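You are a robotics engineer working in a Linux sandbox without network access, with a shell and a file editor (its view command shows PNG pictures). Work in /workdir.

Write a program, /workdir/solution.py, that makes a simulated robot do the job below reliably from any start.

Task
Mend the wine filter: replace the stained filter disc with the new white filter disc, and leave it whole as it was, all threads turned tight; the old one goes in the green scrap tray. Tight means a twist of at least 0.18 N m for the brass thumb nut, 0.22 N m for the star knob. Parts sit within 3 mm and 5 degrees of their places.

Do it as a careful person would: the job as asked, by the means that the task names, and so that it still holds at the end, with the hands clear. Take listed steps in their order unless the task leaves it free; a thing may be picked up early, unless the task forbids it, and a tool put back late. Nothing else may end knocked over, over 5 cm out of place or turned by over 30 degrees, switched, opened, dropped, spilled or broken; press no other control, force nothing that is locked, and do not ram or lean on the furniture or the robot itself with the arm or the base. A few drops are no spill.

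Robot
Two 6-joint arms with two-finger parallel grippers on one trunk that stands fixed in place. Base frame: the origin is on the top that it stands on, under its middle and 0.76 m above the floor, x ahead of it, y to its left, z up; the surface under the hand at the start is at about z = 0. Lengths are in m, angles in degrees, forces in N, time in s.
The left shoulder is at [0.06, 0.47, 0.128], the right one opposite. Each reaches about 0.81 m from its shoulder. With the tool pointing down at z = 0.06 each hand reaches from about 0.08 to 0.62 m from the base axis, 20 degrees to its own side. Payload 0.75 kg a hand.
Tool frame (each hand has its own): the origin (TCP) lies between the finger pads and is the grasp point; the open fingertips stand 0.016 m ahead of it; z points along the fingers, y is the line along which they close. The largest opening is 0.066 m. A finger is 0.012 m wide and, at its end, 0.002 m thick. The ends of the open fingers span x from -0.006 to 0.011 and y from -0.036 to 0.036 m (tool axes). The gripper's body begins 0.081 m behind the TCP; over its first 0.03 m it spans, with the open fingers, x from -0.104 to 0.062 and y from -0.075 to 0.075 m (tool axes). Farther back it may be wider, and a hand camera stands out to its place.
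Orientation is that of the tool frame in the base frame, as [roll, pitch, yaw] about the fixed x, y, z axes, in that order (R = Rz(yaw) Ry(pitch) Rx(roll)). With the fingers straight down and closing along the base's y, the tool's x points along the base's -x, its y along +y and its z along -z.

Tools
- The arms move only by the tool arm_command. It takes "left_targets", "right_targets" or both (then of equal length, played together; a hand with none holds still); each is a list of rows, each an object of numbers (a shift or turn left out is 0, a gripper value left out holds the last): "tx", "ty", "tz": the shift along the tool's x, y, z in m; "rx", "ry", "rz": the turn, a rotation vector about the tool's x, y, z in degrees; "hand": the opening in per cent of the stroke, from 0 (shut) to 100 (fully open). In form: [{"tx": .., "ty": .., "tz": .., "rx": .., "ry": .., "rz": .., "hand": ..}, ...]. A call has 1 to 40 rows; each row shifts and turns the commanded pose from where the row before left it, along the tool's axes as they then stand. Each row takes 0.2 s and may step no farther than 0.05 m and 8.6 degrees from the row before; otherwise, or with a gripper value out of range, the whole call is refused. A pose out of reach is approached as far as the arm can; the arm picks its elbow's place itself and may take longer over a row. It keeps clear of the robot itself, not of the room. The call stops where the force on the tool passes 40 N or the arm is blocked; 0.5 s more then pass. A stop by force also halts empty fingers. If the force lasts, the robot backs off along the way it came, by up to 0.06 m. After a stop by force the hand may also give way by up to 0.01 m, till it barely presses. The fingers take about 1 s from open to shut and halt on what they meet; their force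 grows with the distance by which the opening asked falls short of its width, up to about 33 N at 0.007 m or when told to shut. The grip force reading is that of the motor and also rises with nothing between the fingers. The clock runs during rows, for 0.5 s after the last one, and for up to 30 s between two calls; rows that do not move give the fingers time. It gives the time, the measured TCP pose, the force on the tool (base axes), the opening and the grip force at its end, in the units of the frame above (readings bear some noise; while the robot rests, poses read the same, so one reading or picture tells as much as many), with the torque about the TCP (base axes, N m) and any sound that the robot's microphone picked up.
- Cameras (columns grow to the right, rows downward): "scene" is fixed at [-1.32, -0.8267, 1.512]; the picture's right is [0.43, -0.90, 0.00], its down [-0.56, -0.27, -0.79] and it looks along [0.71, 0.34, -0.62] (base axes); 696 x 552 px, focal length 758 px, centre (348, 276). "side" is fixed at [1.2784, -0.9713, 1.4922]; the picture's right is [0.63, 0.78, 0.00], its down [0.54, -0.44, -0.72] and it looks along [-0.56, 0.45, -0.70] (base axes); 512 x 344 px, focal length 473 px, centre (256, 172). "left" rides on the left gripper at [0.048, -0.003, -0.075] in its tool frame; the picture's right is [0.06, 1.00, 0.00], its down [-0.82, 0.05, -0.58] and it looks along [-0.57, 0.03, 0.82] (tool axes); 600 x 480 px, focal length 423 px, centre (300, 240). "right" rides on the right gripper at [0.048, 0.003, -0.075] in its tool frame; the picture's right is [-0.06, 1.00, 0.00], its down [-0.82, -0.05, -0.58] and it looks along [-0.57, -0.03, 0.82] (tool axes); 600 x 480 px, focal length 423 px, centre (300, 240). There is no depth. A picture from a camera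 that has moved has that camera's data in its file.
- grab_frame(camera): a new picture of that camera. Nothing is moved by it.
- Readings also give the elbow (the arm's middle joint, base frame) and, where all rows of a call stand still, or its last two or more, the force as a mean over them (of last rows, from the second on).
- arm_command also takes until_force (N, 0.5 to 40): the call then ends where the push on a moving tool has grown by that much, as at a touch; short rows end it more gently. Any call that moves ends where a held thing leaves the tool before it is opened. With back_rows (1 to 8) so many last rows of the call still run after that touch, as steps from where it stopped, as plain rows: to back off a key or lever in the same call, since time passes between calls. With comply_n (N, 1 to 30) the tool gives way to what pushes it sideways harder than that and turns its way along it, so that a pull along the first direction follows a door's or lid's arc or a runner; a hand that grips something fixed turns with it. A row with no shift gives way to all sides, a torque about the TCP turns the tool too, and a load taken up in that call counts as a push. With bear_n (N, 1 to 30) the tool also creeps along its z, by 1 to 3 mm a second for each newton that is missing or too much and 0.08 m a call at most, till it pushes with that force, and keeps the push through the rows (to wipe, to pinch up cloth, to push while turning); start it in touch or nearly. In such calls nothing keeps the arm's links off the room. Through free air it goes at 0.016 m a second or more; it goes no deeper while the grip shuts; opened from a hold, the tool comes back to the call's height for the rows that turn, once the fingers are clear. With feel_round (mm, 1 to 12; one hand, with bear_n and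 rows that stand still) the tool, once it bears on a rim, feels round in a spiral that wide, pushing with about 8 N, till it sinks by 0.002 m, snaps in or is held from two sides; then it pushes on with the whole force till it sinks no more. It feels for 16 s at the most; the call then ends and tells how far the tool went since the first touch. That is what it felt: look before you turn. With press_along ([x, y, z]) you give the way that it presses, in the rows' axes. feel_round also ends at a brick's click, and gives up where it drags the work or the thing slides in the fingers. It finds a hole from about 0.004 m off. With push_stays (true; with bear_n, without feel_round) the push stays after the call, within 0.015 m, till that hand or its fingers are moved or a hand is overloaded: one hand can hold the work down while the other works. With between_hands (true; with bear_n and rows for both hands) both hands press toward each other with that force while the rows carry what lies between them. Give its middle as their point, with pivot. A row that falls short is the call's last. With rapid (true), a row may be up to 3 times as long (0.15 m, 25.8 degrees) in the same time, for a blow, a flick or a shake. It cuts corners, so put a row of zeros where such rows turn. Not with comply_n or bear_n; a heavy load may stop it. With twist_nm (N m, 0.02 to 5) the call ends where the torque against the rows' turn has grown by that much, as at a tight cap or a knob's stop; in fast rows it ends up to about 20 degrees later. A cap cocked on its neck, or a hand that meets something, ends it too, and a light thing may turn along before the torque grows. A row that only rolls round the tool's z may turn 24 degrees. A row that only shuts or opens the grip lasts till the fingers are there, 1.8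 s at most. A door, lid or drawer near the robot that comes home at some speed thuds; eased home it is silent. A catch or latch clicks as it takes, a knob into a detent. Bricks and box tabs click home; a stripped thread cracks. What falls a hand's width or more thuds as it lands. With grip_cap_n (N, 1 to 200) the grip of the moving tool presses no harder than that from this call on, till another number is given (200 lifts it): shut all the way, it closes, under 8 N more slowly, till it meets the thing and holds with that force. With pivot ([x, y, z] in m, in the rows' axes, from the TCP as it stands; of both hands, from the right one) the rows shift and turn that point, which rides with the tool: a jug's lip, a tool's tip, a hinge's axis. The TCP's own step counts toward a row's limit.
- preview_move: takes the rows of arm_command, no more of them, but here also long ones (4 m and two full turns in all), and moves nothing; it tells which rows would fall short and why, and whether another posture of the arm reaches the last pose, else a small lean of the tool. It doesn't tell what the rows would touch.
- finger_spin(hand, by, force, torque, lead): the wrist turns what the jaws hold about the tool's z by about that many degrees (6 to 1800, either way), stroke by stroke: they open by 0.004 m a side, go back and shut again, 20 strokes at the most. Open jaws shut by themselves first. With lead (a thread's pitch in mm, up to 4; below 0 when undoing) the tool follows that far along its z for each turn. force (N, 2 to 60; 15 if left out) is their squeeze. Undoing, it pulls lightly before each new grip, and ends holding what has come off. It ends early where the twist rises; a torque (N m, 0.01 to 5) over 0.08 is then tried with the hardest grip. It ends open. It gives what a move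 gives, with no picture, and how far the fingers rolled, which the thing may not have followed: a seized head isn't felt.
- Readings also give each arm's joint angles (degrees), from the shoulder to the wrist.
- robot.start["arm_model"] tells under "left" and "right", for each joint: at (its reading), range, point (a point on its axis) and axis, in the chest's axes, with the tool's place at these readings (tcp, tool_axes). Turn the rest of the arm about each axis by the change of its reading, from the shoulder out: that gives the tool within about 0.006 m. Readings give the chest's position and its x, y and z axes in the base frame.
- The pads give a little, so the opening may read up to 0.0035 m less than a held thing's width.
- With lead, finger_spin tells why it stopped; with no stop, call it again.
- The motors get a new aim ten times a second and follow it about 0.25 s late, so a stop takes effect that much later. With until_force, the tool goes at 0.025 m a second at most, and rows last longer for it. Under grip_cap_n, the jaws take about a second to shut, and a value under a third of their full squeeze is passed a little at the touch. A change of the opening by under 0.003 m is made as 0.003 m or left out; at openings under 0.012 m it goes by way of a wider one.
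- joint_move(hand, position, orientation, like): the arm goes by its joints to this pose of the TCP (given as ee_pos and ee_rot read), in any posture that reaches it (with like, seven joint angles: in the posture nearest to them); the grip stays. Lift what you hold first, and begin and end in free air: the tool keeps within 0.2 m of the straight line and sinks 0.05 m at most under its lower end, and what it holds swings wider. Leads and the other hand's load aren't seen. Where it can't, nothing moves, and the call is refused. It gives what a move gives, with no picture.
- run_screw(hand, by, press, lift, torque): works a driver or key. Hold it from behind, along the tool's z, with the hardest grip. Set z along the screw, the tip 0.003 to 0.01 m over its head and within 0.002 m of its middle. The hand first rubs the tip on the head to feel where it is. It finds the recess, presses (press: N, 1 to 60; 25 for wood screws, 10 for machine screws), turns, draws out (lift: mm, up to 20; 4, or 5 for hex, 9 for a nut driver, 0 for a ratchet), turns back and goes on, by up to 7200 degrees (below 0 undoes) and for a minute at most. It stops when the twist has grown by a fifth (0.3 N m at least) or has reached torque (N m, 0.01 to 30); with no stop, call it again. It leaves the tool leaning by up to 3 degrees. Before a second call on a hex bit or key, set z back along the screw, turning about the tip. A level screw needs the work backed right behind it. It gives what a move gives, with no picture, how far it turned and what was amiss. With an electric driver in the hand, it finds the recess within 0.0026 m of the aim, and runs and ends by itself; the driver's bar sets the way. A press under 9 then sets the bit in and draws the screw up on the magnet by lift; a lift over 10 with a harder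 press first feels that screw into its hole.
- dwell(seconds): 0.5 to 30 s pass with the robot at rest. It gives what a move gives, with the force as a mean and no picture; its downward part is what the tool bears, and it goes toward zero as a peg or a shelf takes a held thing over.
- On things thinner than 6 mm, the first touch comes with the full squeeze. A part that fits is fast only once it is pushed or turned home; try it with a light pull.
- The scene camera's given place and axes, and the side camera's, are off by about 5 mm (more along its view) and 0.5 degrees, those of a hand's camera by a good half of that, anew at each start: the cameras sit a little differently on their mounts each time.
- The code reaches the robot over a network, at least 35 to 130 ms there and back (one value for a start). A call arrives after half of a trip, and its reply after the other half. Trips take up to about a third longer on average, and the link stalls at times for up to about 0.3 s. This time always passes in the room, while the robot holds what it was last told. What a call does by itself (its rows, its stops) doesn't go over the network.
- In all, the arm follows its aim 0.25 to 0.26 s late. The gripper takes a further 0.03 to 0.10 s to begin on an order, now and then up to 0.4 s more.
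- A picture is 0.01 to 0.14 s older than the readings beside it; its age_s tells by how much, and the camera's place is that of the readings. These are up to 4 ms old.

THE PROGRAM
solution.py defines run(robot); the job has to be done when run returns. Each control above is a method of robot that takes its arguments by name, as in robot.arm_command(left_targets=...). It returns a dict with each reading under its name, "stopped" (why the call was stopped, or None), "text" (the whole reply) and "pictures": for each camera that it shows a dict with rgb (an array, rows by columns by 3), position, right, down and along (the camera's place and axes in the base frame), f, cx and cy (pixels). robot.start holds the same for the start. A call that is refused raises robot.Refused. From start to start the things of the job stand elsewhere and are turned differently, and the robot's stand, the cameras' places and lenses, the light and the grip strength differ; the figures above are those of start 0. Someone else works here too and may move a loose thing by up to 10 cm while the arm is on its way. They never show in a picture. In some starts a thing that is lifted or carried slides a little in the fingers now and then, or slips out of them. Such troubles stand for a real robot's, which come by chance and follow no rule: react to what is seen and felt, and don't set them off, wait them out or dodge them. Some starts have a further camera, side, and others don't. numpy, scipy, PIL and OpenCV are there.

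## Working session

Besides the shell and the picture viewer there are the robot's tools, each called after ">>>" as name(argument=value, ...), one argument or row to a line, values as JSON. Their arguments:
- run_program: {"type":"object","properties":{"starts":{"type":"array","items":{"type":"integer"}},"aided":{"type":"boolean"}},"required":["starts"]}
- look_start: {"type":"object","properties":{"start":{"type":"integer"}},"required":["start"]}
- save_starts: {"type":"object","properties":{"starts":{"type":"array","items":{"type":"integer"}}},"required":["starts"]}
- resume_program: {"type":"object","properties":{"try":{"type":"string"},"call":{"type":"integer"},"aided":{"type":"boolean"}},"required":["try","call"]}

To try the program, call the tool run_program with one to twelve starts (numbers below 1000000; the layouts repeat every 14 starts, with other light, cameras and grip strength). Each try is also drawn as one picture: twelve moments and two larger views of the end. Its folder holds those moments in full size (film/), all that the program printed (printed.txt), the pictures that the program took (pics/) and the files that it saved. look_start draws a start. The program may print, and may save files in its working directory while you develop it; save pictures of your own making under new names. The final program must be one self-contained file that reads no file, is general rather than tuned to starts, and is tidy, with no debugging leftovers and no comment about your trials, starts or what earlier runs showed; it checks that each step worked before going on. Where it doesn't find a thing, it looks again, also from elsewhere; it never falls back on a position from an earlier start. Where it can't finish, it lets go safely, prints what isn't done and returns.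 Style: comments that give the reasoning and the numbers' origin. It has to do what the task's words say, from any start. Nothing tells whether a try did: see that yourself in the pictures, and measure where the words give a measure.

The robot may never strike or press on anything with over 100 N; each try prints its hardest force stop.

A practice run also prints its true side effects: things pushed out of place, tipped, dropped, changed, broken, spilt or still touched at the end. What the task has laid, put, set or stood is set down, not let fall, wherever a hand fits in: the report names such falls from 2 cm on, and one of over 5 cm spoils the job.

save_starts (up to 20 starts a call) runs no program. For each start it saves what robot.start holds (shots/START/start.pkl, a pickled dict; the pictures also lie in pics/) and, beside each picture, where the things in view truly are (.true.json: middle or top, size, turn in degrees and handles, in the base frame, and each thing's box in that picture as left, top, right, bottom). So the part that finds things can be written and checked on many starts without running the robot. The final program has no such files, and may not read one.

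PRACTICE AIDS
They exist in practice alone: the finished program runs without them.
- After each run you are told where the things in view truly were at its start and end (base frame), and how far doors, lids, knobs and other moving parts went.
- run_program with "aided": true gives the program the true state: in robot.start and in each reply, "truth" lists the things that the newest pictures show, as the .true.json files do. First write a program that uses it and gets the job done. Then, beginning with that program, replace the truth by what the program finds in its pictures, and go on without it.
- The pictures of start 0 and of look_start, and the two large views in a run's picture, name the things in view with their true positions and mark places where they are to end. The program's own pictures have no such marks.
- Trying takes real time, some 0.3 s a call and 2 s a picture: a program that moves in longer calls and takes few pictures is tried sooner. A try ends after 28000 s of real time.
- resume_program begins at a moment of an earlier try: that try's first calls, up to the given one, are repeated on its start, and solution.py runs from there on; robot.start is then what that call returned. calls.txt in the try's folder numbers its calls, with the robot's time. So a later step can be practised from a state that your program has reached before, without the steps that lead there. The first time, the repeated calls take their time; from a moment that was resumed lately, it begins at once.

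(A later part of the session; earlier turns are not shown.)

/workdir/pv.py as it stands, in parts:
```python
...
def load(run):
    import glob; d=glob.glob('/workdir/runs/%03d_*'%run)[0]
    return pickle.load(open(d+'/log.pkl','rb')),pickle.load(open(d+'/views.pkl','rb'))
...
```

```bash
cd /workdir && cat job.py hook.py off.py pv.py dg.sh
```

```text
from parts import *
from hook import *
ORBIT=True
GRIP=0.004
def find(arm,view,part,guess,reach,give=0.001):
    place,score=search(view,part.rings,guess,reach,0.001 if reach<0.05 else 0.002)
    place,axes,share,hits=max((refine(view,part.rings,place,turn(UP*a*RAD),(give,0.002)) for a in part.phases),key=lambda r:r[3])
    arm.say('find',part.name,(place*1000).round(1),'d',((place-guess)*1000).round(1),'score %.2f share %.2f hits %d'%(score,share,hits),'ph %.0f'%((turn_of(axes)[2]-arm.heading())/RAD%60))
    return place
def held(arm,part):
    view=arm.look('held '+part.name); tcp,A=arm.pose(); guess=tcp+A[:,2]*GRIP
    place,axes,share,hits=max((refine(view,part.rings,guess,turn(UP*a*RAD),(0.003,0.05),(14,10,6,3,2,2)) for a in part.phases),key=lambda r:r[3])
    off=(place-tcp)@A; ax=axes[:,2]@A
    arm.say('held',part.name,(off*1000).round(1),(ax[:2]/RAD).round(1),'share %.2f hits %d'%(share,hits))
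    return off,ax
def go(arm,tcp,q6,step=0.025):
    if abs(q6-arm.q[5])>60*RAD: arm.roll(q6-arm.q[5])
    A=upright(arm.bearing(tcp)+q6); arm.move(tcp,A,step); return A
def orbit(arm,top,tag):
    if not ORBIT: return
    for a in (135,45,-45,-135):
        go(arm,top+UP*0.04,a*RAD); arm.look('orbit '+tag)
def take(arm,part,top,q6,tag):
    A=go(arm,top+UP*0.06,q6); top=find(arm,arm.look('hover '+tag),part,top,0.03)
    orbit(arm,top,tag)
    A=go(arm,top+UP*0.035,q6); arm.slide(top+UP*0.02,A,step=0.006)
    return seize(arm,part,top,A,tag)
def seize(arm,part,top,A,tag):
    top=find(arm,arm.look('near '+tag),part,top,0.01)
    arm.slide(top+UP*GRIP,A); arm.settle(top+UP*GRIP,A); arm.say('ready',((arm.pose()[0]-top)@A*1000).round(1)); arm.grip(0); return top
def press(arm,depth):
    tcp,A=arm.pose(); arm.follow([arm.joints_for(tcp-UP*depth,A,arm.q)],gain=0)
def regrip(arm,part,q6):
    top=arm.pose()[0]-UP*GRIP
    arm.relax(); arm.grip(100); arm.roll(q6-arm.q[5]); A=upright(arm.heading()); arm.nudge(top+UP*0.016,A)
    return seize(arm,part,top,A,'regrip')
def unscrew(arm,part):
    turned=0
    while turned<(part.turns+4)*2*np.pi:
        press(arm,0.004); angle=165*RAD-arm.q[5]; turned+=angle
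        if arm.roll(angle,15)['stopped']: raise Failed('stop')
        if turned>part.turns*np.pi and arm.slide(arm.pose()[0]+UP*0.008,upright(arm.heading()),give=0.005,play=0.001): arm.say('OFF after',turned/2/np.pi); return
        regrip(arm,part,-165*RAD)
    raise Failed('not off')
def screw_on(arm,part):
    for k in range(12):
        press(arm,0.006)
        r=arm.roll(-165*RAD-arm.q[5],12,twist_nm=0.1)
        arm.look('turned')
        if r['stopped']: break
        if k==0: arm.say('pull',arm.slide(arm.pose()[0]+UP*0.008,upright(arm.heading()),give=0.005,play=0.001))
        regrip(arm,part,165*RAD)
    regrip(arm,part,90*RAD); press(arm,0.006)
    for k in range(14):
        arm.roll(-3*RAD); arm.look('tight')
    arm.relax(); arm.grip(100)
def park(arm,part,spot):
    z=arm.pose()[0][2]; A=go(arm,np.r_[spot[:2],z],0); off,ax=held(arm,part)
    tcp=spot+UP*(part.height+off[2]); arm.move(tcp+UP*0.02,A)
    arm.slide(tcp-UP*0.01,A,give=0.004); arm.relax(); arm.say('down at',((arm.pose()[0]-tcp)*1000).round(1)); arm.grip(100)
    top=np.r_[arm.pose()[0][:2],spot[2]+part.height]; arm.move(top+UP*0.05,A); arm.look('parked'); arm.move(np.r_[spot[:2],0.2],A); return top
def fit(arm,part,foot,q6,rest):
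    z=foot[2]+0.134+0.012+part.height+GRIP
    A=upright(arm.heading()); arm.move(np.r_[arm.pose()[0][:2],z],A); back=unit((arm.shoulder-foot)*[1,1,0])
    go(arm,np.r_[(foot+back*0.1)[:2],z],0); arm.look('side '+part.name)
    A=go(arm,np.r_[foot[:2],z],q6); off,ax=held(arm,part)
    tcp=foot+UP*rest-A@off
    arm.slide(np.r_[tcp[:2],z-0.008],A); arm.look('over '+part.name); arm.slide(np.r_[tcp[:2],z-0.016],A)
    ok=arm.slide(tcp-UP*0.008,A,give=0.005,play=0.001); arm.say('FIT',part.name,ok,((arm.pose()[0]-tcp)*1000).round(1)); arm.look('fitted '+part.name)
def calibrate(arm,part,c,views):
    for dx,dy,z in views:
        h=np.arctan2(-dy,-dx); arm.move(np.r_[c[0]+dx,c[1]+dy,z],upright(h)); v=arm.look('cal')
        c0,sc=search(v,part.rings,c,0.06,0.002); c1,ax,q,n=refine(v,part.rings,c0,np.eye(3),(0.02,0.2),(14,10,6,3,2,2))
        arm.sightings.append((arm.q,'new',(c1-v.place)@v.axes,ax[:,2]@v.axes)); c=arm.calibrate()['new']; arm.say('cal',sc,q,n,c,arm.errors[:6]/RAD)
    return c
def run0(robot):
    T={t['name']:np.array(t.get('centre',[0,0,0])) for t in robot.start['truth']}
    L,Rr=Arm(robot,'left'),Arm(robot,'right')
    for a in (L,Rr): a.say(a.mark_fingers(robot.start['pictures'][a.side])); a.jump(a.q)
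    Rr.move(np.array([0.2,-0.35,0.3]),upright(0))
    b=T['disc board']*[1,1,0]+[0,0,0.042]
    new=calibrate(L,NEW,b,[(-0.08,0,0.25),(0,0.09,0.2),(-0.05,0.04,0.12),(-0.1,-0.03,0.2),(0.06,-0.08,0.2),(-0.02,-0.15,0.22),(-0.025,-0.2,0.2)])
    f=T['star knob']*[1,1,0]+new-b; z0=f[2]
    def on(part): return f+UP*part.seat
    f[:2]=take(L,KNOB,on(KNOB),-160*RAD,'knob')[:2]; unscrew(L,KNOB); f[:2]=L.pose()[0][:2]
    L.move(L.pose()[0]+UP*0.012,upright(L.heading()))
    knob=park(L,KNOB,f+[0.16,0.08,0])
    f[:2]=take(L,DOME,on(DOME),0,'dome')[:2]; A=upright(L.heading())
    L.slide(f+UP*0.15,A,play=0.001); L.move(f+UP*0.19,A,0.01); back=unit((L.shoulder-f)*[1,1,0])
    L.move(f+UP*0.245+back*0.02,A,0.015)
    dome=park(L,DOME,f+[0.175,0.2,0])
    go(L,f+UP*0.2,0); f[:2]=take(L,NUT,on(NUT),-160*RAD,'nut')[:2]; unscrew(L,NUT); f[:2]=L.pose()[0][:2]
    L.slide(f+UP*0.165,upright(L.heading()),step=0.006,play=0.001)
    nut=park(L,NUT,f+[0.16,0.31,0])
    go(L,f+UP*0.2,0); f[:2]=take(L,OLD,on(OLD),0,'old')[:2]; A=upright(L.heading())
    L.slide(f+UP*0.13,A,play=0.001); L.slide(f+UP*0.178,A,step=0.008,play=0.001)
    park(L,OLD,f+[-0.125,0.17,0])
    go(L,f+UP*0.2,0); f[:2]=find(L,L.look('bare'),NEW,f+UP*0.062,0.02)[:2]; orbit(L,f+UP*0.12,'bare'); go(L,f+UP*0.2,0)
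    go(L,np.r_[new[:2],0.2],0); take(L,NEW,new,0,'new'); fit(L,NEW,f,0,NEW.seat); L.relax(); L.grip(100); L.move(f+UP*0.2,upright(L.heading()))
    go(L,np.r_[nut[:2],0.2],0); take(L,NUT,nut,0,'nut parked'); fit(L,NUT,f,160*RAD,NUT.seat+0.004); screw_on(L,NUT); f[:2]=L.pose()[0][:2]; L.move(f+UP*0.2,upright(L.heading()))
    go(L,np.r_[dome[:2],0.2],0); take(L,DOME,dome,0,'dome parked'); fit(L,DOME,f,0,DOME.seat); L.relax(); L.grip(100); L.move(f+UP*0.2,upright(L.heading()))
    go(L,np.r_[knob[:2],0.2],0); take(L,KNOB,knob,0,'knob parked'); fit(L,KNOB,f,160*RAD,KNOB.seat+0.0075); screw_on(L,KNOB); L.move(f+UP*0.22,upright(L.heading())); L.look('end')
def run(robot):
    robot=Proxy(robot)
    try: run0(robot)
    finally: robot.save()
import pickle, numpy as np
np.set_printoptions(suppress=True, precision=4, linewidth=250)
class Proxy:
    def __init__(s, robot):
        s._r = robot; s.views = []; s.start = robot.start; s.Refused = robot.Refused; s.log = [('start', {}, robot.start)]
    def __getattr__(s, name):
        def call(**kw):
            r = getattr(s._r, name)(**kw); s.log.append((name, kw, r)); return r
        return call
    def save(s): pickle.dump(s.log, open('log.pkl', 'wb')); pickle.dump(s.views, open('views.pkl', 'wb'))
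def parts(truth):
    return [(t['name'].split()[0], t['centre'], t['tilt'], t['yaw']) for t in truth or [] if any(k in t['name'] for k in ('knob', 'nut', 'dome', 'filter disc'))]
_last={}
def changed(truth):
    out=[]
    for t in truth or []:
        if not any(k in t['name'] for k in ('knob','nut','dome','filter disc','base','scrap tray')) or 'centre' not in t: continue
        n=t['name'].replace('filter ','').replace('brass thumb ','').replace('star ','').replace('wine ','').replace(' disc','')
        v=(tuple(round(x*1000) for x in t['centre']),t.get('tilt'),t.get('yaw'))
        if v not in _last.setdefault(n,[]):
            _last[n]=(_last[n]+[v])[-(2 if n=='white' else 1):]; out.append('%s %s t%s y%s'%(n,*v))
    return '; '.join(out)
from core_a import *
import pv
from PIL import Image
np.set_printoptions(suppress=True, precision=4, linewidth=250)
class Run:
    def __init__(s,run):
        s.log,s.views=pv.load(run)
        class R: start=s.log[0][2]
        s.arms={k:Arm(R,k) for k in ('left','right')}
        for k,a in s.arms.items(): a.mark_fingers(R.start['pictures'][k])
    def view(s,n):
        tag,side,i,q,err,op=[v for v in s.views if v[2]==n][0][:6]; a=s.arms[side]; a.q,a.errors,a.opening=q,err,op
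        pic=s.log[i][2]['pictures'][side]; place,axes=a.camera(); v=View(pic,a.table_colour,axes,place,a.hidden(pic)); v.tool=a.pose(); v.truth=s.log[i][2].get('truth'); v.tag=tag
        return v
def crop(v,c,half=110,scale=3,rings=(),axes=np.eye(3),gain=1.0,img=None):
    u=np.round(v.project(np.array(c))).astype(int); M=np.float32([[scale,0,-(u[0]-half)*scale],[0,scale,-(u[1]-half)*scale]])
    im=cv2.warpAffine(np.clip((v.raw if img is None else img)*float(gain),0,255).astype(np.uint8),M,(2*half*scale,)*2,flags=cv2.INTER_CUBIC)
    for r in rings:
        P=c+r.points@axes.T
        if r.half: P=P[r.half*((v.place-P)*(r.outward@axes.T)).sum(1)>0]
        for p in v.project(P): cv2.circle(im,tuple(np.round((p-u+half)*scale).astype(int)),1,(255,0,0) if r.coarse else (0,255,0),-1)
    return im
def sheet(ims,c,name='a'):
    ims=list(ims)
    while len(ims)%c: ims.append(ims[0]*0)
    im=np.vstack([np.hstack(ims[i:i+c]) for i in range(0,len(ims),c)]); s=min(1,1600/im.shape[1])
    Image.fromarray(cv2.resize(im,None,fx=s,fy=s,interpolation=cv2.INTER_AREA)).save('/workdir/v/%s.png'%name)
def fit_rings(items,specs,give=(0.0003,0.002),rounds=4,show=True,gain=1.0,half=130):
    """items: (view, place, axes); specs: list of dicts for Ring, 'fix' = names held"""
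    items=[list(i) for i in items]; firsts=[i[1].copy() for i in items]
    mk=lambda sp:[Ring(**{k:v for k,v in s.items() if k!='fix'}) for s in sp]
    for it in range(rounds):
        rings=mk(specs); obs=[]
        for k,(v,p,A) in enumerate(items):
            p=p.copy(); p[2]=firsts[k][2]
            if it==0: p,A,q,n=refine(v,rings,p,A,give); items[k][1:]=p,A
            for j,r in enumerate(rings):
                pts=p+r.points@A.T; out=r.outward@A.T; px=v.project(pts); t=v.project(pts+1e-4*np.cross(A[:,2],out))-px
                nm=unit(np.c_[t[:,1],-t[:,0]]); nm*=np.sign(((v.project(pts+1e-4*out)-px)*nm).sum(1))[:,None]
                off,st,fr=v.edges(px,nm,r.channel,r.sign,6 if it<2 else 3)
                if r.half: fr&=r.half*unit((v.place-pts)*[1,1,0])[:,None].__mul__(out[:,None]).sum((1,2))>0.15
                use=fr&(st>r.step); obs.append((k,j,np.arange(len(px))[use]/len(px)*2*np.pi,(px+off[:,None]*nm)[use],nm[use],np.median(st[fr]) if fr.any() else 0,fr.sum()))
        keys=[(j,n) for j,s in enumerate(specs) for n in ('radius','height','lobes') if n in s and n not in s.get('fix','')]
        def res(x,split=False):
            sp=[dict(s) for s in specs]
            for (j,n),d in zip(keys,x): sp[j][n]+=d
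            o=[]
            for k,j,a,px,nm,_,_ in obs:
                v,p,A=items[k]; d=x[len(keys)+3*k:][:3]; s=sp[j]; r=s['radius']+s.get('lobes',0)*np.cos(6*a)
                P=np.r_[p[:2]+d[:2],firsts[k][2]]+np.c_[r*np.cos(a),r*np.sin(a),a*0+s['height']]@(turn(UP*d[2]*30)@A).T
                o.append(((v.project(P)-px)*nm).sum(1))
            return (o,sp) if split else np.concatenate(o+[x/0.002])
        x=least_squares(res,np.zeros(len(keys)+3*len(items)),loss='cauchy',f_scale=1,x_scale=1e-3).x
        o,specs=res(x,True)
        for k in range(len(items)):
            d=x[len(keys)+3*k:][:3]; items[k][1]=np.r_[items[k][1][:2]+d[:2],firsts[k][2]]; items[k][2]=turn(UP*d[2]*30)@items[k][2]
    for j,s in enumerate(specs):
        print({k:(round(float(v),5) if isinstance(v,float) else v) for k,v in s.items()},[ '%d/%d %.2f'%((np.abs(r)<1).sum(),ob[6],ob[5]) for r,ob in zip(o,obs) if ob[1]==j])
    print([ (i[1]*1000).round(1).tolist() for i in items])
    if show: sheet([crop(v,p,half,2,mk(specs),A,gain) for v,p,A in items],3)
    return specs
import pickle,sys,numpy as np,cv2
from PIL import Image
def load(run):
    import glob; d=glob.glob('/workdir/runs/%03d_*'%run)[0]
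    return pickle.load(open(d+'/log.pkl','rb')),pickle.load(open(d+'/views.pkl','rb'))
if __name__=='__main__':
    log,views=load(int(sys.argv[1])); ims=[]
    for v in views:
        if any(a in v[0] for a in sys.argv[3:]):
            im=log[v[2]][2]['pictures'][v[1]]['rgb'].copy(); cv2.putText(im,'%s %d'%(v[0],v[2]),(5,25),0,0.8,(255,0,0),2); ims.append(im)
    c=int(sys.argv[2])
    while len(ims)%c: ims.append(ims[0]*0)
    im=np.vstack([np.hstack(ims[i:i+c]) for i in range(0,len(ims),c)]); s=min(1,1600/im.shape[1])
    Image.fromarray(cv2.resize(im,None,fx=s,fy=s,interpolation=cv2.INTER_AREA)).save('/workdir/v/a.png')
#!/bin/bash
# dg.sh RUN [from-pattern] [to-pattern]
f=$(ls -d /workdir/runs/$1* | head -1)/dbg.txt
awk -v a="${2:-.}" -v b="${3:-ZZZZ}" '$0~a{p=1} p{print} p&&$0~b{exit}' $f | tr -s ' ' | sed 's/\[ /[/g; s/ \]/]/g; s/\[\]$//'
```

```bash
cd /workdir && ls runs; ./dg.sh 019 'FIT thumb' | grep -v nudge | cut -c1-220 | head -120; nproc; free -g
```

```text
002_start1
003_start1
004_start1
004_start2
005_start1
005_start2
005_start5
006_start1
006_start2
006_start5
007_start1
008_start1
008_start2
009_start1
010_start1
011_start1
012_start1
013_start1
014_start1
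015_start1
016_start1
017_start1
017_start2
018_start1
019_start1
l 639.8 FIT thumb nut False [-0.9 0.9 6.]
l 639.8 # fitted thumb nut 518 white (245, -5, 76) t0 y-108.0; nut (245, -6, 108) t0 y47.0
l 649.8 roll -320 q6 -164.4 lead -0.9 [252.1 -11.7 113.7] T [-0.15, 0.18, 0.14] 0.0286 
l 649.8 # turned 521 nut (245, -6, 106) t0 y87.0
l 652.7 blocked at [252. -12. 113.5]
l 652.7 pull False
l 654.8 grip 100 0.0656 0.1 [252.3 -11.4 114.7] 
l 659.2 roll 329 q6 164.9 lead -0.0 [253.1 -11.3 115.] T [0.13, -0.04, -0.1] 0.0656 
l 660.1 # near regrip 529 
l 660.1 find thumb nut [251.2 -10.4 110.2] d [-0.8 1.6 0.7] score 0.92 share 0.58 hits 26 ph 31
l 664.0 ready [-0.4 -0.5 -3.6]
l 665.3 grip 0 0.0289 32.7 [251.2 -9.9 110.4] 
l 674.6 roll -330 q6 -164.5 lead -0.8 [250.8 -10.6 108.2] T [0.01, 0.1, 0.17] 0.0286 
l 674.6 # turned 537 nut (245, -6, 105) t0 y117.0
l 676.8 grip 100 0.0656 0.0 [251.7 -10.5 107.6] 
l 680.9 roll 329 q6 164.6 lead -0.1 [251.5 -10.2 107.8] T [0.16, -0.01, -0.16] 0.0656 
l 681.9 # near regrip 542 
l 681.9 find thumb nut [251.2 -9. 104.6] d [0.4 1.6 0.4] score 0.87 share 0.24 hits 11 ph 13
l 684.8 ready [0.4 -0.2 -2.7]
l 686.2 grip 0 0.0289 32.1 [250.6 -8.5 106.2] 
l 697.1 REBASE stopped in row 25 (left hand): the torque grew by the amount asked; the commanded pose is now the measured one ['stopped in row 25 (left hand): the torque grew by the amount asked; the commanded pose is no
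l 697.1 roll -330 q6 -115.4 lead 0.0 [248.9 -11.2 104.6] T [-0.03, 0.04, -0.16] 0.0286 ['stopped in row 25 (left hand): the torque grew by the amount asked; the commanded pose is now the measured one']
l 697.1 # turned 549 white (245, -6, 48) t1 y-93.0; white (245, -7, 76) t1 y-112.0; nut (245, -6, 103) t0 y-164.0
l 699.4 grip 100 0.0656 0.1 [248.9 -11.3 104.1] 
l 702.4 roll 205 q6 89.5 lead 0.1 [247.7 -11.2 104.2] T [0.11, -0.02, -0.1] 0.0656 
l 703.3 # near regrip 554 white (245, -6, 48) t0 y-92.0; white (245, -6, 76) t0 y-112.0; nut (245, -6, 103) t0 y-163.0
l 703.3 find thumb nut [254.3 -10. 100.7] d [5.4 1.2 0.1] score 0.84 share 0.20 hits 9 ph 17
l 706.4 ready [0.4 0.5 -2.9]
l 707.7 grip 0 0.0289 32.9 [253.5 -10.1 101.8] 
l 709.6 roll -3 q6 87.8 lead -1.2 [253.4 -10.2 101.6] T [-0.01, 0.22, 0.2] 0.0289 
l 709.6 # tight 561 white (245, -6, 76) t0 y-111.0; nut (245, -6, 103) t0 y-166.0
l 710.6 roll -3 q6 84.8 lead -1.2 [253.4 -10.3 101.6] T [0.08, 0.3, 0.17] 0.0289 
l 710.6 # tight 563 white (245, -6, 48) t0 y-92.0; white (244, -6, 76) t0 y-114.0; nut (245, -6, 103) t0 y-170.0
l 711.6 roll -3 q6 81.8 lead -1.2 [253.4 -10.4 101.6] T [-0.08, 0.19, 0.19] 0.0289 
l 711.6 # tight 565 white (244, -6, 76) t0 y-117.0; nut (245, -6, 103) t0 y-173.0
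l 712.7 roll -3 q6 78.7 lead -1.1 [253.5 -10.5 101.5] T [0.02, 0.25, 0.17] 0.0289 
l 712.7 # tight 567 white (245, -6, 48) t0 y-92.0; white (244, -6, 76) t0 y-120.0; nut (245, -6, 103) t0 y-176.0
l 713.7 roll -3 q6 75.5 lead -0.9 [253.3 -10.9 101.8] T [-0.2, 0.14, 0.12] 0.0289 
l 713.7 # tight 569 white (244, -6, 76) t0 y-123.0; nut (245, -6, 103) t0 y-179.0
l 714.7 roll -3 q6 72.7 lead -1.1 [253.3 -11. 101.7] T [0.12, 0.23, 0.21] 0.0289 
l 714.7 # tight 571 white (245, -6, 48) t0 y-92.0; white (244, -6, 76) t0 y-126.0; nut (245, -6, 103) t0 y178.0
l 715.8 roll -3 q6 69.7 lead -1.1 [253.3 -11.1 101.7] T [-0.19, 0.16, 0.17] 0.0289 
l 715.8 # tight 573 white (244, -6, 76) t0 y-129.0; nut (245, -6, 103) t0 y175.0
l 716.8 roll -3 q6 66.6 lead -1.0 [253.4 -11.2 101.7] T [-0.16, 0.18, 0.18] 0.0289 
l 716.8 # tight 575 white (245, -6, 48) t0 y-92.0; white (244, -6, 76) t0 y-132.0; nut (245, -6, 103) t0 y172.0
l 717.8 roll -3 q6 63.6 lead -1.0 [253.4 -11.3 101.7] T [-0.16, 0.21, 0.16] 0.0289 
l 717.8 # tight 577 white (244, -6, 76) t0 y-135.0; nut (245, -6, 103) t0 y169.0
l 718.9 roll -3 q6 60.7 lead -1.1 [253.4 -11.3 101.4] T [-0.25, 0.19, 0.15] 0.0289 
l 718.9 # tight 579 white (245, -6, 48) t0 y-92.0; white (244, -6, 76) t0 y-138.0; nut (245, -6, 103) t0 y166.0
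l 719.9 roll -3 q6 57.8 lead -1.2 [253.4 -11.3 101.4] T [0.01, 0.27, 0.23] 0.0289 
l 719.9 # tight 581 white (244, -6, 76) t0 y-141.0; nut (245, -6, 103) t0 y163.0
l 720.9 roll -3 q6 54.7 lead -1.1 [253.4 -11.4 101.4] T [0.0, 0.28, 0.22] 0.0289 
l 720.9 # tight 583 white (245, -6, 48) t0 y-92.0; white (244, -6, 76) t0 y-144.0; nut (245, -6, 103) t0 y160.0
l 721.9 roll -3 q6 51.8 lead -1.2 [253.4 -11.6 101.4] T [-0.06, 0.21, 0.19] 0.0289 
l 721.9 # tight 585 white (244, -6, 76) t0 y-147.0; nut (245, -6, 103) t0 y157.0
l 723.0 roll -3 q6 48.9 lead -1.3 [253.3 -11.7 101.3] T [-0.05, 0.27, 0.19] 0.0289 
l 723.0 # tight 587 white (245, -6, 48) t0 y-92.0; white (245, -6, 76) t0 y-150.0; nut (245, -6, 103) t0 y154.0
l 725.3 grip 100 0.0659 0.0 [253.2 -11.6 101.3] 
l 726.9 move [253.2 -11.6 198.9] miss [-2.5 -0.2 -0.4] [0.1 0.4 -0.2]
l 729.8 move [428.1 186.6 200.] miss [-0.2 4.8 -2.2] [-0.3 0.5 0.6]
l 731.0 move [428.1 186.6 154.9] miss [-0.8 2.9 -5.2] [-0.2 0.8 0.7]
l 731.0 # hover dome parked 593 
l 731.0 find dome [408.5 168.8 94.9] d [-19.6 -17.7 0.] score 0.09 share 0.00 hits 0 ph 37
l 733.4 roll 140 q6 134.8 lead 0.2 [425.2 189. 147.4] T [-0.04, -0.15, -0.17] 0.0659 
l 734.6 move [408.5 168.8 134.9] miss [-2.2 -0.3 7.7] [-0.5 -0.6 -0.]
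l 734.6 # orbit dome parked 596 
l 736.4 roll -85 q6 45.1 lead -0.8 [406.3 168.8 141.9] T [0.13, 0.05, 0.09] 0.0659 
l 737.4 move [408.5 168.8 134.9] miss [-4.7 -2.5 -1.4] [-0.6 0.9 0.1]
l 737.4 # orbit dome parked 599 
l 739.2 roll -85 q6 -44.6 lead -1.1 [405.1 166.2 133.6] T [0.02, 0.14, 0.13] 0.0659 
l 740.2 move [408.5 168.8 134.9] miss [-0.5 -0.5 5.3] [-0.6 -0.8 0.2]
l 740.2 # orbit dome parked 602 
l 742.0 roll -85 q6 -135.1 lead -1.0 [408.5 169.8 142.1] T [0.04, 0.12, 0.11] 0.0659 
l 742.9 move [408.5 168.8 134.9] miss [-0.9 -0.1 -1.2] [-0.4 0. -0.2]
l 742.9 # orbit dome parked 605 
l 745.4 roll 141 q6 -0.7 lead 0.1 [405.7 169.1 129.2] T [-0.01, -0.1, -0.15] 0.0659 
l 746.3 move [408.5 168.8 129.9] miss [-0.7 -0.3 -1.5] [-0.1 0.3 0.]
l 748.4 # near dome parked 610 
l 748.4 find dome [405.5 161.8 94.9] d [-3. -7. 0.] score 0.09 share 0.00 hits 0 ph 41
l 754.2 ready [0.3 0.1 -3.2]
l 755.7 grip 0 0.0 25.4 [402.9 158.6 98.] 
l 757.6 move [402.9 158.6 244.9] miss [-0.9 0.8 -0.7] [0.3 0. 0.3]
l 760.2 move [216. 81.2 244.9] miss [-3.7 -1.6 3.8] [0. -0.4 -0.8]
l 760.2 # side dome 620 dome (332, 105, 56) t7 y-87.0
2
               total        used        free      shared  buff/cache   available
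Mem:               3           0           3           0           0           3
Swap:              0           0           0
```

View /workdir/start0/pics/000_scene.png

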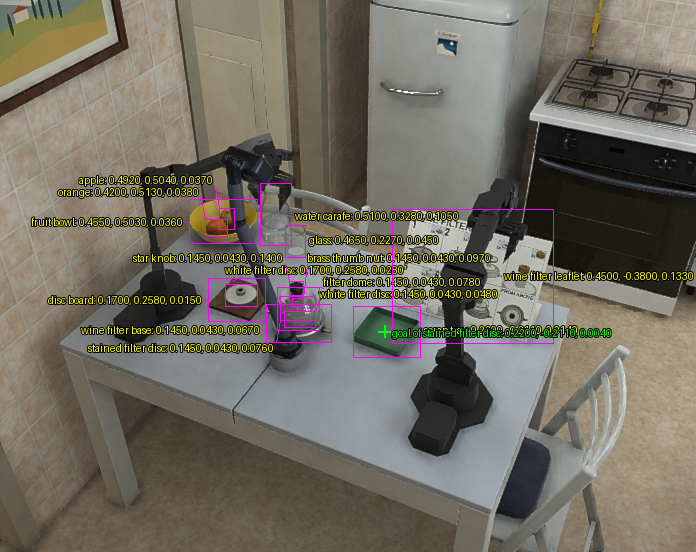

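```bash
cd /workdir && ls shots shots/0 shots/0/pics v pics | head -80; python3 pv.py 19 4 'orbit knob' 'orbit nut' 'orbit dome' 'orbit old'
```

```text
pics:

shots:
0
1
10
11
12
13
2
3
4
5
6
7
8
9

shots/0:
pics
start.pkl

shots/0/pics:
000_left.json
000_left.png
000_left.true.json
000_right.json
000_right.png
000_right.true.json
000_scene.json
000_scene.png
000_scene.true.json
000_side.json
000_side.png
000_side.true.json

v:
a.png
b.png
```

View /workdir/v/a.png

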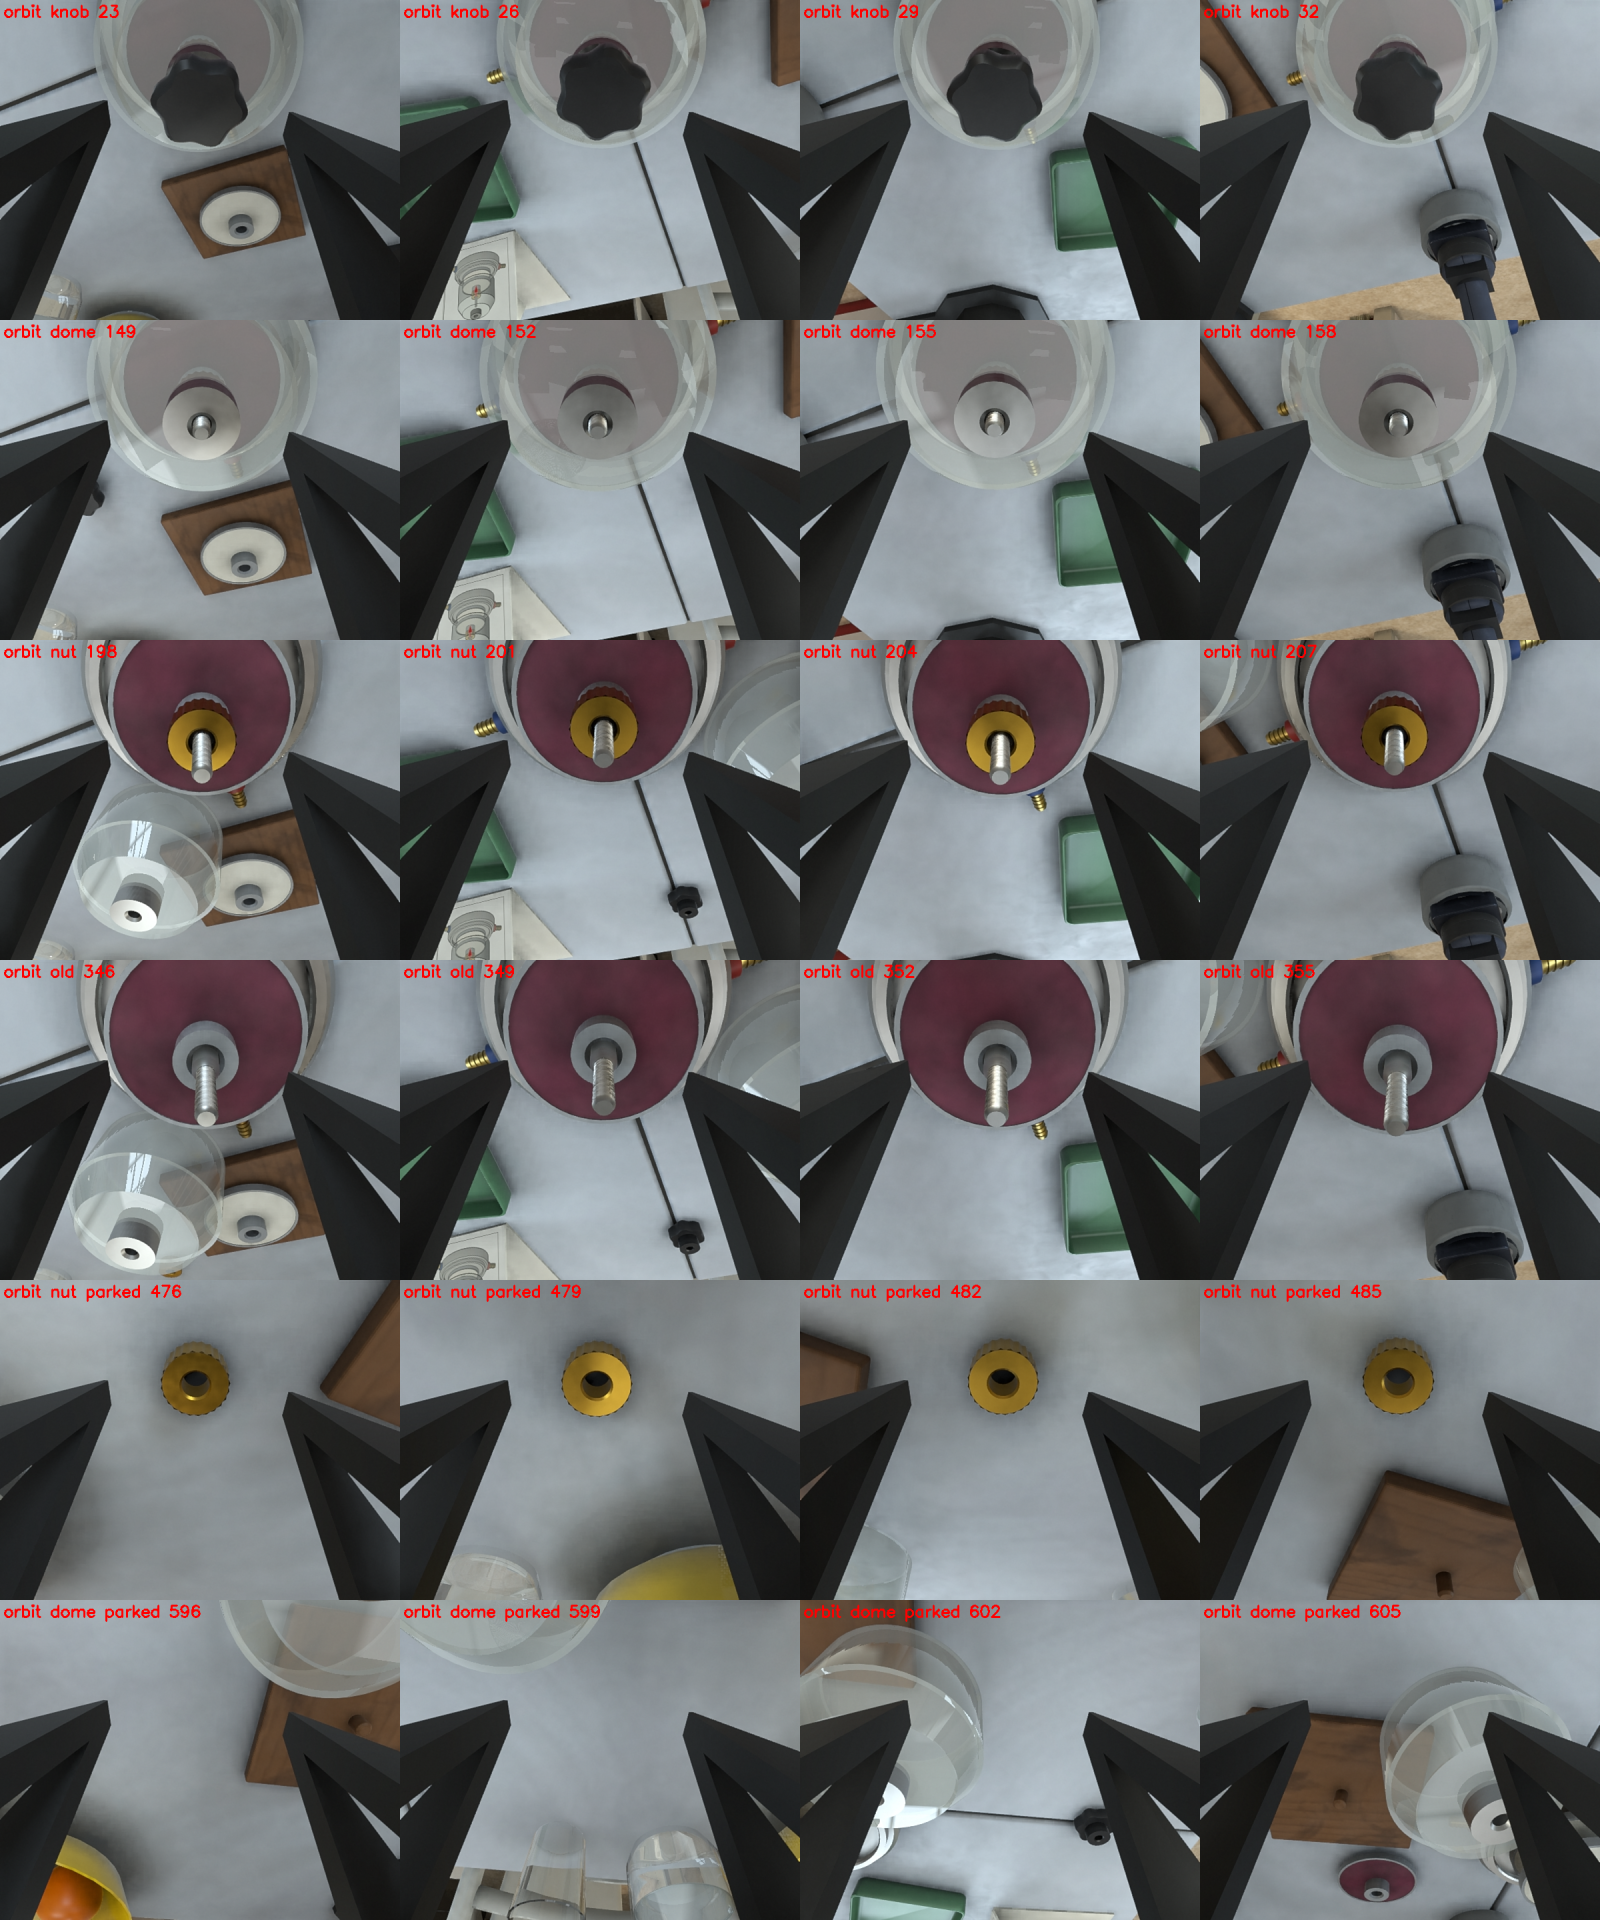

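```bash
cd /workdir && ls runs/019_start1 runs/019_start1/film | head -40; tail -5 runs/019_start1/calls.txt | cut -c1-200; python3 - <<'E'
import pv
log,views=pv.load(19)
print([(v[2],v[0]) for v in views])
E
./dg.sh 019 | grep -E 'find|held|cal |down at|FIT|OFF' | cut -c1-150
```

```text
runs/019_start1:
calls.txt
dbg.txt
film
film.png
log.pkl
pics
printed.txt
solution.py
views.pkl

runs/019_start1/film:
00_0s.png
01_40s.png
02_66s.png
03_102s.png
04_145s.png
05_187s.png
06_259s.png
07_324s.png
08_446s.png
09_610s.png
10_685s.png
11_760s.png
616 754.2 s arm_command
617 755.7 s arm_command
618 757.6 s arm_command
619 760.2 s arm_command
620 760.2 s grab_frame
[(5, 'cal'), (7, 'cal'), (9, 'cal'), (11, 'cal'), (13, 'cal'), (15, 'cal'), (17, 'cal'), (20, 'hover knob'), (23, 'orbit knob'), (26, 'orbit knob'), (29, 'orbit knob'), (32, 'orbit knob'), (38, 'near knob'), (49, 'near regrip'), (61, 'near regrip'), (72, 'near regrip'), (86, 'near regrip'), (101, 'near regrip'), (116, 'near regrip'), (132, 'held star knob'), (143, 'parked'), (146, 'hover dome'), (149, 'orbit dome'), (152, 'orbit dome'), (155, 'orbit dome'), (158, 'orbit dome'), (165, 'near dome'), (183, 'held dome'), (190, 'parked'), (195, 'hover nut'), (198, 'orbit nut'), (201, 'orbit nut'), (204, 'orbit nut'), (207, 'orbit nut'), (211, 'near nut'), (225, 'near regrip'), (239, 'near regrip'), (254, 'near regrip'), (269, 'near regrip'), (286, 'near regrip'), (307, 'near regrip'), (327, 'held thumb nut'), (339, 'parked'), (343, 'hover old'), (346, 'orbit old'), (349, 'orbit old'), (352, 'orbit old'), (355, 'orbit old'), (360, 'near old'), (385, 'held stained disc'), (398, 'parked'), (401, 'bare'), (404, 'orbit bare'), (407, 'orbit bare'), (410, 'orbit bare'), (413, 'orbit bare'), (418, 'hover new'), (421, 'orbit new'),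 (424, 'orbit new'), (427, 'orbit new'), (430, 'orbit new'), (436, 'near new'), (444, 'side new disc'), (446, 'held new disc'), (448, 'over new disc'), (467, 'fitted new disc'), (473, 'hover nut parked'), (476, 'orbit nut parked'), (479, 'orbit nut parked'), (482, 'orbit nut parked'), (485, 'orbit nut parked'), (490, 'near nut parked'), (499, 'side thumb nut'), (502, 'held thumb nut'), (507, 'over thumb nut'), (518, 'fitted thumb nut'), (521, 'turned'), (529, 'near regrip'), (537, 'turned'), (542, 'near regrip'), (549, 'turned'), (554, 'near regrip'), (561, 'tight'), (563, 'tight'), (565, 'tight'), (567, 'tight'), (569, 'tight'), (571, 'tight'), (573, 'tight'), (575, 'tight'), (577, 'tight'), (579, 'tight'), (581, 'tight'), (583, 'tight'), (585, 'tight'), (587, 'tight'), (593, 'hover dome parked'), (596, 'orbit dome parked'), (599, 'orbit dome parked'), (602, 'orbit dome parked'), (605, 'orbit dome parked'), (610, 'near dome parked'), (620, 'side dome')]
l 6.8 # cal 5 white (245, -7, 48) t0 y-90.0; white (270, 208, 28) t0 y-90.0; dome (245, -7, 78) t0 y-90.0; nut (245, -7, 97) t0 y-90.0; knob (245, -7,
l 6.8 cal 0.9843065 0.92 184 [0.2774 0.1967 0.0387] [-2.9075 0.2535 0.1366 6.5587 0.4547 0.2081]
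l 10.7 # cal 7 
l 10.7 cal 0.99723256 0.91 182 [0.2782 0.2053 0.0406] [-3.0288 0.0043 -0.0011 6.6721 0.1437 5.6045]
l 13.3 # cal 9 
l 13.3 cal 0.9971233 0.9014778325123153 183 [0.2785 0.2051 0.0409] [-2.8774 0.1541 -0.2465 6.5373 0.2734 5.7569]
l 16.1 # cal 11 
l 16.1 cal 0.99794316 0.8944723618090452 178 [0.278 0.205 0.0407] [-2.8858 -0.1321 0.1 6.5754 0.2145 5.704]
l 20.5 # cal 13 
l 20.5 cal 0.9979065 0.8994974874371859 179 [0.2765 0.2042 0.0407] [-2.6204 -0.2614 0.2496 6.6228 0.178 5.6207]
l 23.1 # cal 15 
l 23.1 cal 0.9975308 0.8984771573604061 177 [0.2756 0.2036 0.0407] [-2.4817 -0.3534 0.281 6.6464 0.2419 5.5811]
l 24.8 # cal 17 
l 24.8 cal 0.9952214 0.8871794871794871 173 [0.2749 0.2031 0.0409] [-2.3429 -0.3852 0.1735 6.6458 0.3719 5.6676]
l 30.4 find star knob [252.2 -13. 152.4] d [2.3 -1.1 0.5] score 0.95 share 0.85 hits 50 ph 19
l 49.3 find star knob [252. -13.3 152.3] d [-0.2 -0.3 -0.1] score 0.93 share 0.81 hits 48 ph 19
l 66.9 find star knob [252.2 -13.3 153.5] d [0.4 -0.1 0.2] score 0.92 share 0.81 hits 47 ph 48
l 85.7 find star knob [251.9 -13. 154.4] d [0.2 -0.3 0.5] score 0.94 share 0.83 hits 48 ph 17
l 103.1 find star knob [252.3 -13.1 155.7] d [0.7 -1.1 0.3] score 0.92 share 0.78 hits 45 ph 46
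l 124.1 find star knob [252.2 -13.2 156.7] d [0.4 0.4 -0.3] score 0.95 share 0.86 hits 50 ph 16
l 145.8 find star knob [252.3 -13.3 157.9] d [0.5 0.4 0.4] score 0.93 share 0.79 hits 46 ph 45
l 167.6 find star knob [252.1 -13.1 159.3] d [0.3 0.3 0.7] score 0.94 share 0.83 hits 48 ph 14
l 183.8 OFF after 6.417134102719645
l 189.7 # held star knob 132 knob (405, 73, 166) t1 y-95.0
l 189.7 held star knob [-0. -0. 3.8] [-0.2 -0.2] share 0.95 hits 42
l 198.4 down at [-0.1 -0.1 1.]
l 205.0 find dome [251.9 -12.5 124.2] d [2.2 0.2 -0.7] score 0.70 share 0.96 hits 107 ph 16
l 224.0 find dome [251.9 -12.6 123.7] d [0. -0.1 -0.4] score 0.59 share 0.86 hits 95 ph 8
l 244.2 REBASE stopped in row 9 (left hand): the held thing left the tool; the commanded pose is now the measured one ['heard: thud', 'stopped in row 
l 244.2 # held dome 183 white (270, 209, 28) t0 y-90.0; dome (337, 111, 56) t8 y-86.0; knob (531, -1, 14) t180 y-116.0
l 244.2 held dome [0. -0. 4.] [-0.5 0.1] share 0.00 hits 0
l 249.0 down at [0.2 -0.2 30.6]
l 259.4 find thumb nut [251.7 -12.5 104.1] d [-0.2 0.1 0.3] score 0.99 share 0.91 hits 41 ph 54
l 276.4 find thumb nut [252. -12.8 104.1] d [0.3 -0.3 -0.] score 0.91 share 0.82 hits 37 ph 50
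l 297.2 find thumb nut [251.5 -12.5 104.5] d [-0.4 -0.2 0.8] score 0.90 share 0.60 hits 27 ph 4
l 317.6 find thumb nut [250.9 -11.3 104.6] d [-0.4 -0.7 0.6] score 0.90 share 0.47 hits 21 ph 15
l 339.2 find thumb nut [251. -11.3 106.] d [-0.4 -0.4 0.6] score 0.90 share 0.40 hits 18 ph 15
l 361.2 find thumb nut [251. -11.1 108.2] d [-0.3 0.1 0.7] score 0.90 share 0.36 hits 16 ph 5
l 385.1 find thumb nut [250.3 -11. 107.6] d [-0.9 -0.4 0.6] score 0.92 share 0.29 hits 13 ph 10
l 412.4 find thumb nut [250.5 -10.8 109.9] d [-0.6 -0.4 0.7] score 0.93 share 0.31 hits 14 ph 16
l 426.7 OFF after 6.418361696092888
l 439.5 # held thumb nut 327 nut (402, 304, 156) t1 y-72.0
l 439.5 held thumb nut [-0. 0.2 1.9] [0.5 -0.6] share 0.72 hits 21
l 449.2 down at [-0.2 -1.4 0.8]
l 458.5 find stained disc [251.7 -11.7 87.9] d [0.7 -0.7 -1.] score 0.83 share 0.70 hits 132 ph 17
l 475.5 find stained disc [251.8 -11.6 87.8] d [0.1 0.1 -0.1] score 0.74 share 0.65 hits 110 ph 8
l 500.4 # held stained disc 385 stained (121, 167, 165) t0 y-98.0
l 500.4 held stained disc [0.2 0.2 3.7] [-0.7 0.1] share 0.79 hits 106
l 511.0 down at [0.3 0.6 -0.9]
l 517.9 find new disc [252.2 -11.8 60.7] d [0.4 -0.2 -0.2] score 0.77 share 0.64 hits 115 ph 36
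l 537.7 find new disc [275. 203.7 40.6] d [0.1 0.6 -0.3] score 0.82 share 0.88 hits 164 ph 55
l 555.5 find new disc [275.3 204.1 40.7] d [0.4 0.4 0.1] score 0.74 share 0.89 hits 150 ph 52
l 566.2 # held new disc 446 white (245, -6, 48) t0 y-90.0; white (247, -7, 162) t0 y-108.0
l 566.2 held new disc [-0.1 0.2 3.8] [-0.1 0.] share 0.84 hits 111
l 584.5 FIT new disc False [-0.8 0.6 -0.8]
l 593.9 find thumb nut [409.9 297.2 14.] d [1. 3. 0.1] score 1.00 share 0.91 hits 41 ph 27
l 610.9 find thumb nut [410.3 297.4 14.2] d [0.3 0.2 0.2] score 1.00 share 0.73 hits 33 ph 28
l 626.4 # held thumb nut 502 nut (247, -6, 156) t1 y47.0
l 626.4 held thumb nut [-0.9 0.1 1.6] [1.1 0.2] share 0.83 hits 25
l 639.8 FIT thumb nut False [-0.9 0.9 6.]
l 660.1 find thumb nut [251.2 -10.4 110.2] d [-0.8 1.6 0.7] score 0.92 share 0.58 hits 26 ph 31
l 681.9 find thumb nut [251.2 -9. 104.6] d [0.4 1.6 0.4] score 0.87 share 0.24 hits 11 ph 13
l 703.3 find thumb nut [254.3 -10. 100.7] d [5.4 1.2 0.1] score 0.84 share 0.20 hits 9 ph 17
l 731.0 find dome [408.5 168.8 94.9] d [-19.6 -17.7 0.] score 0.09 share 0.00 hits 0 ph 37
l 748.4 find dome [405.5 161.8 94.9] d [-3. -7. 0.] score 0.09 share 0.00 hits 0 ph 41
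```

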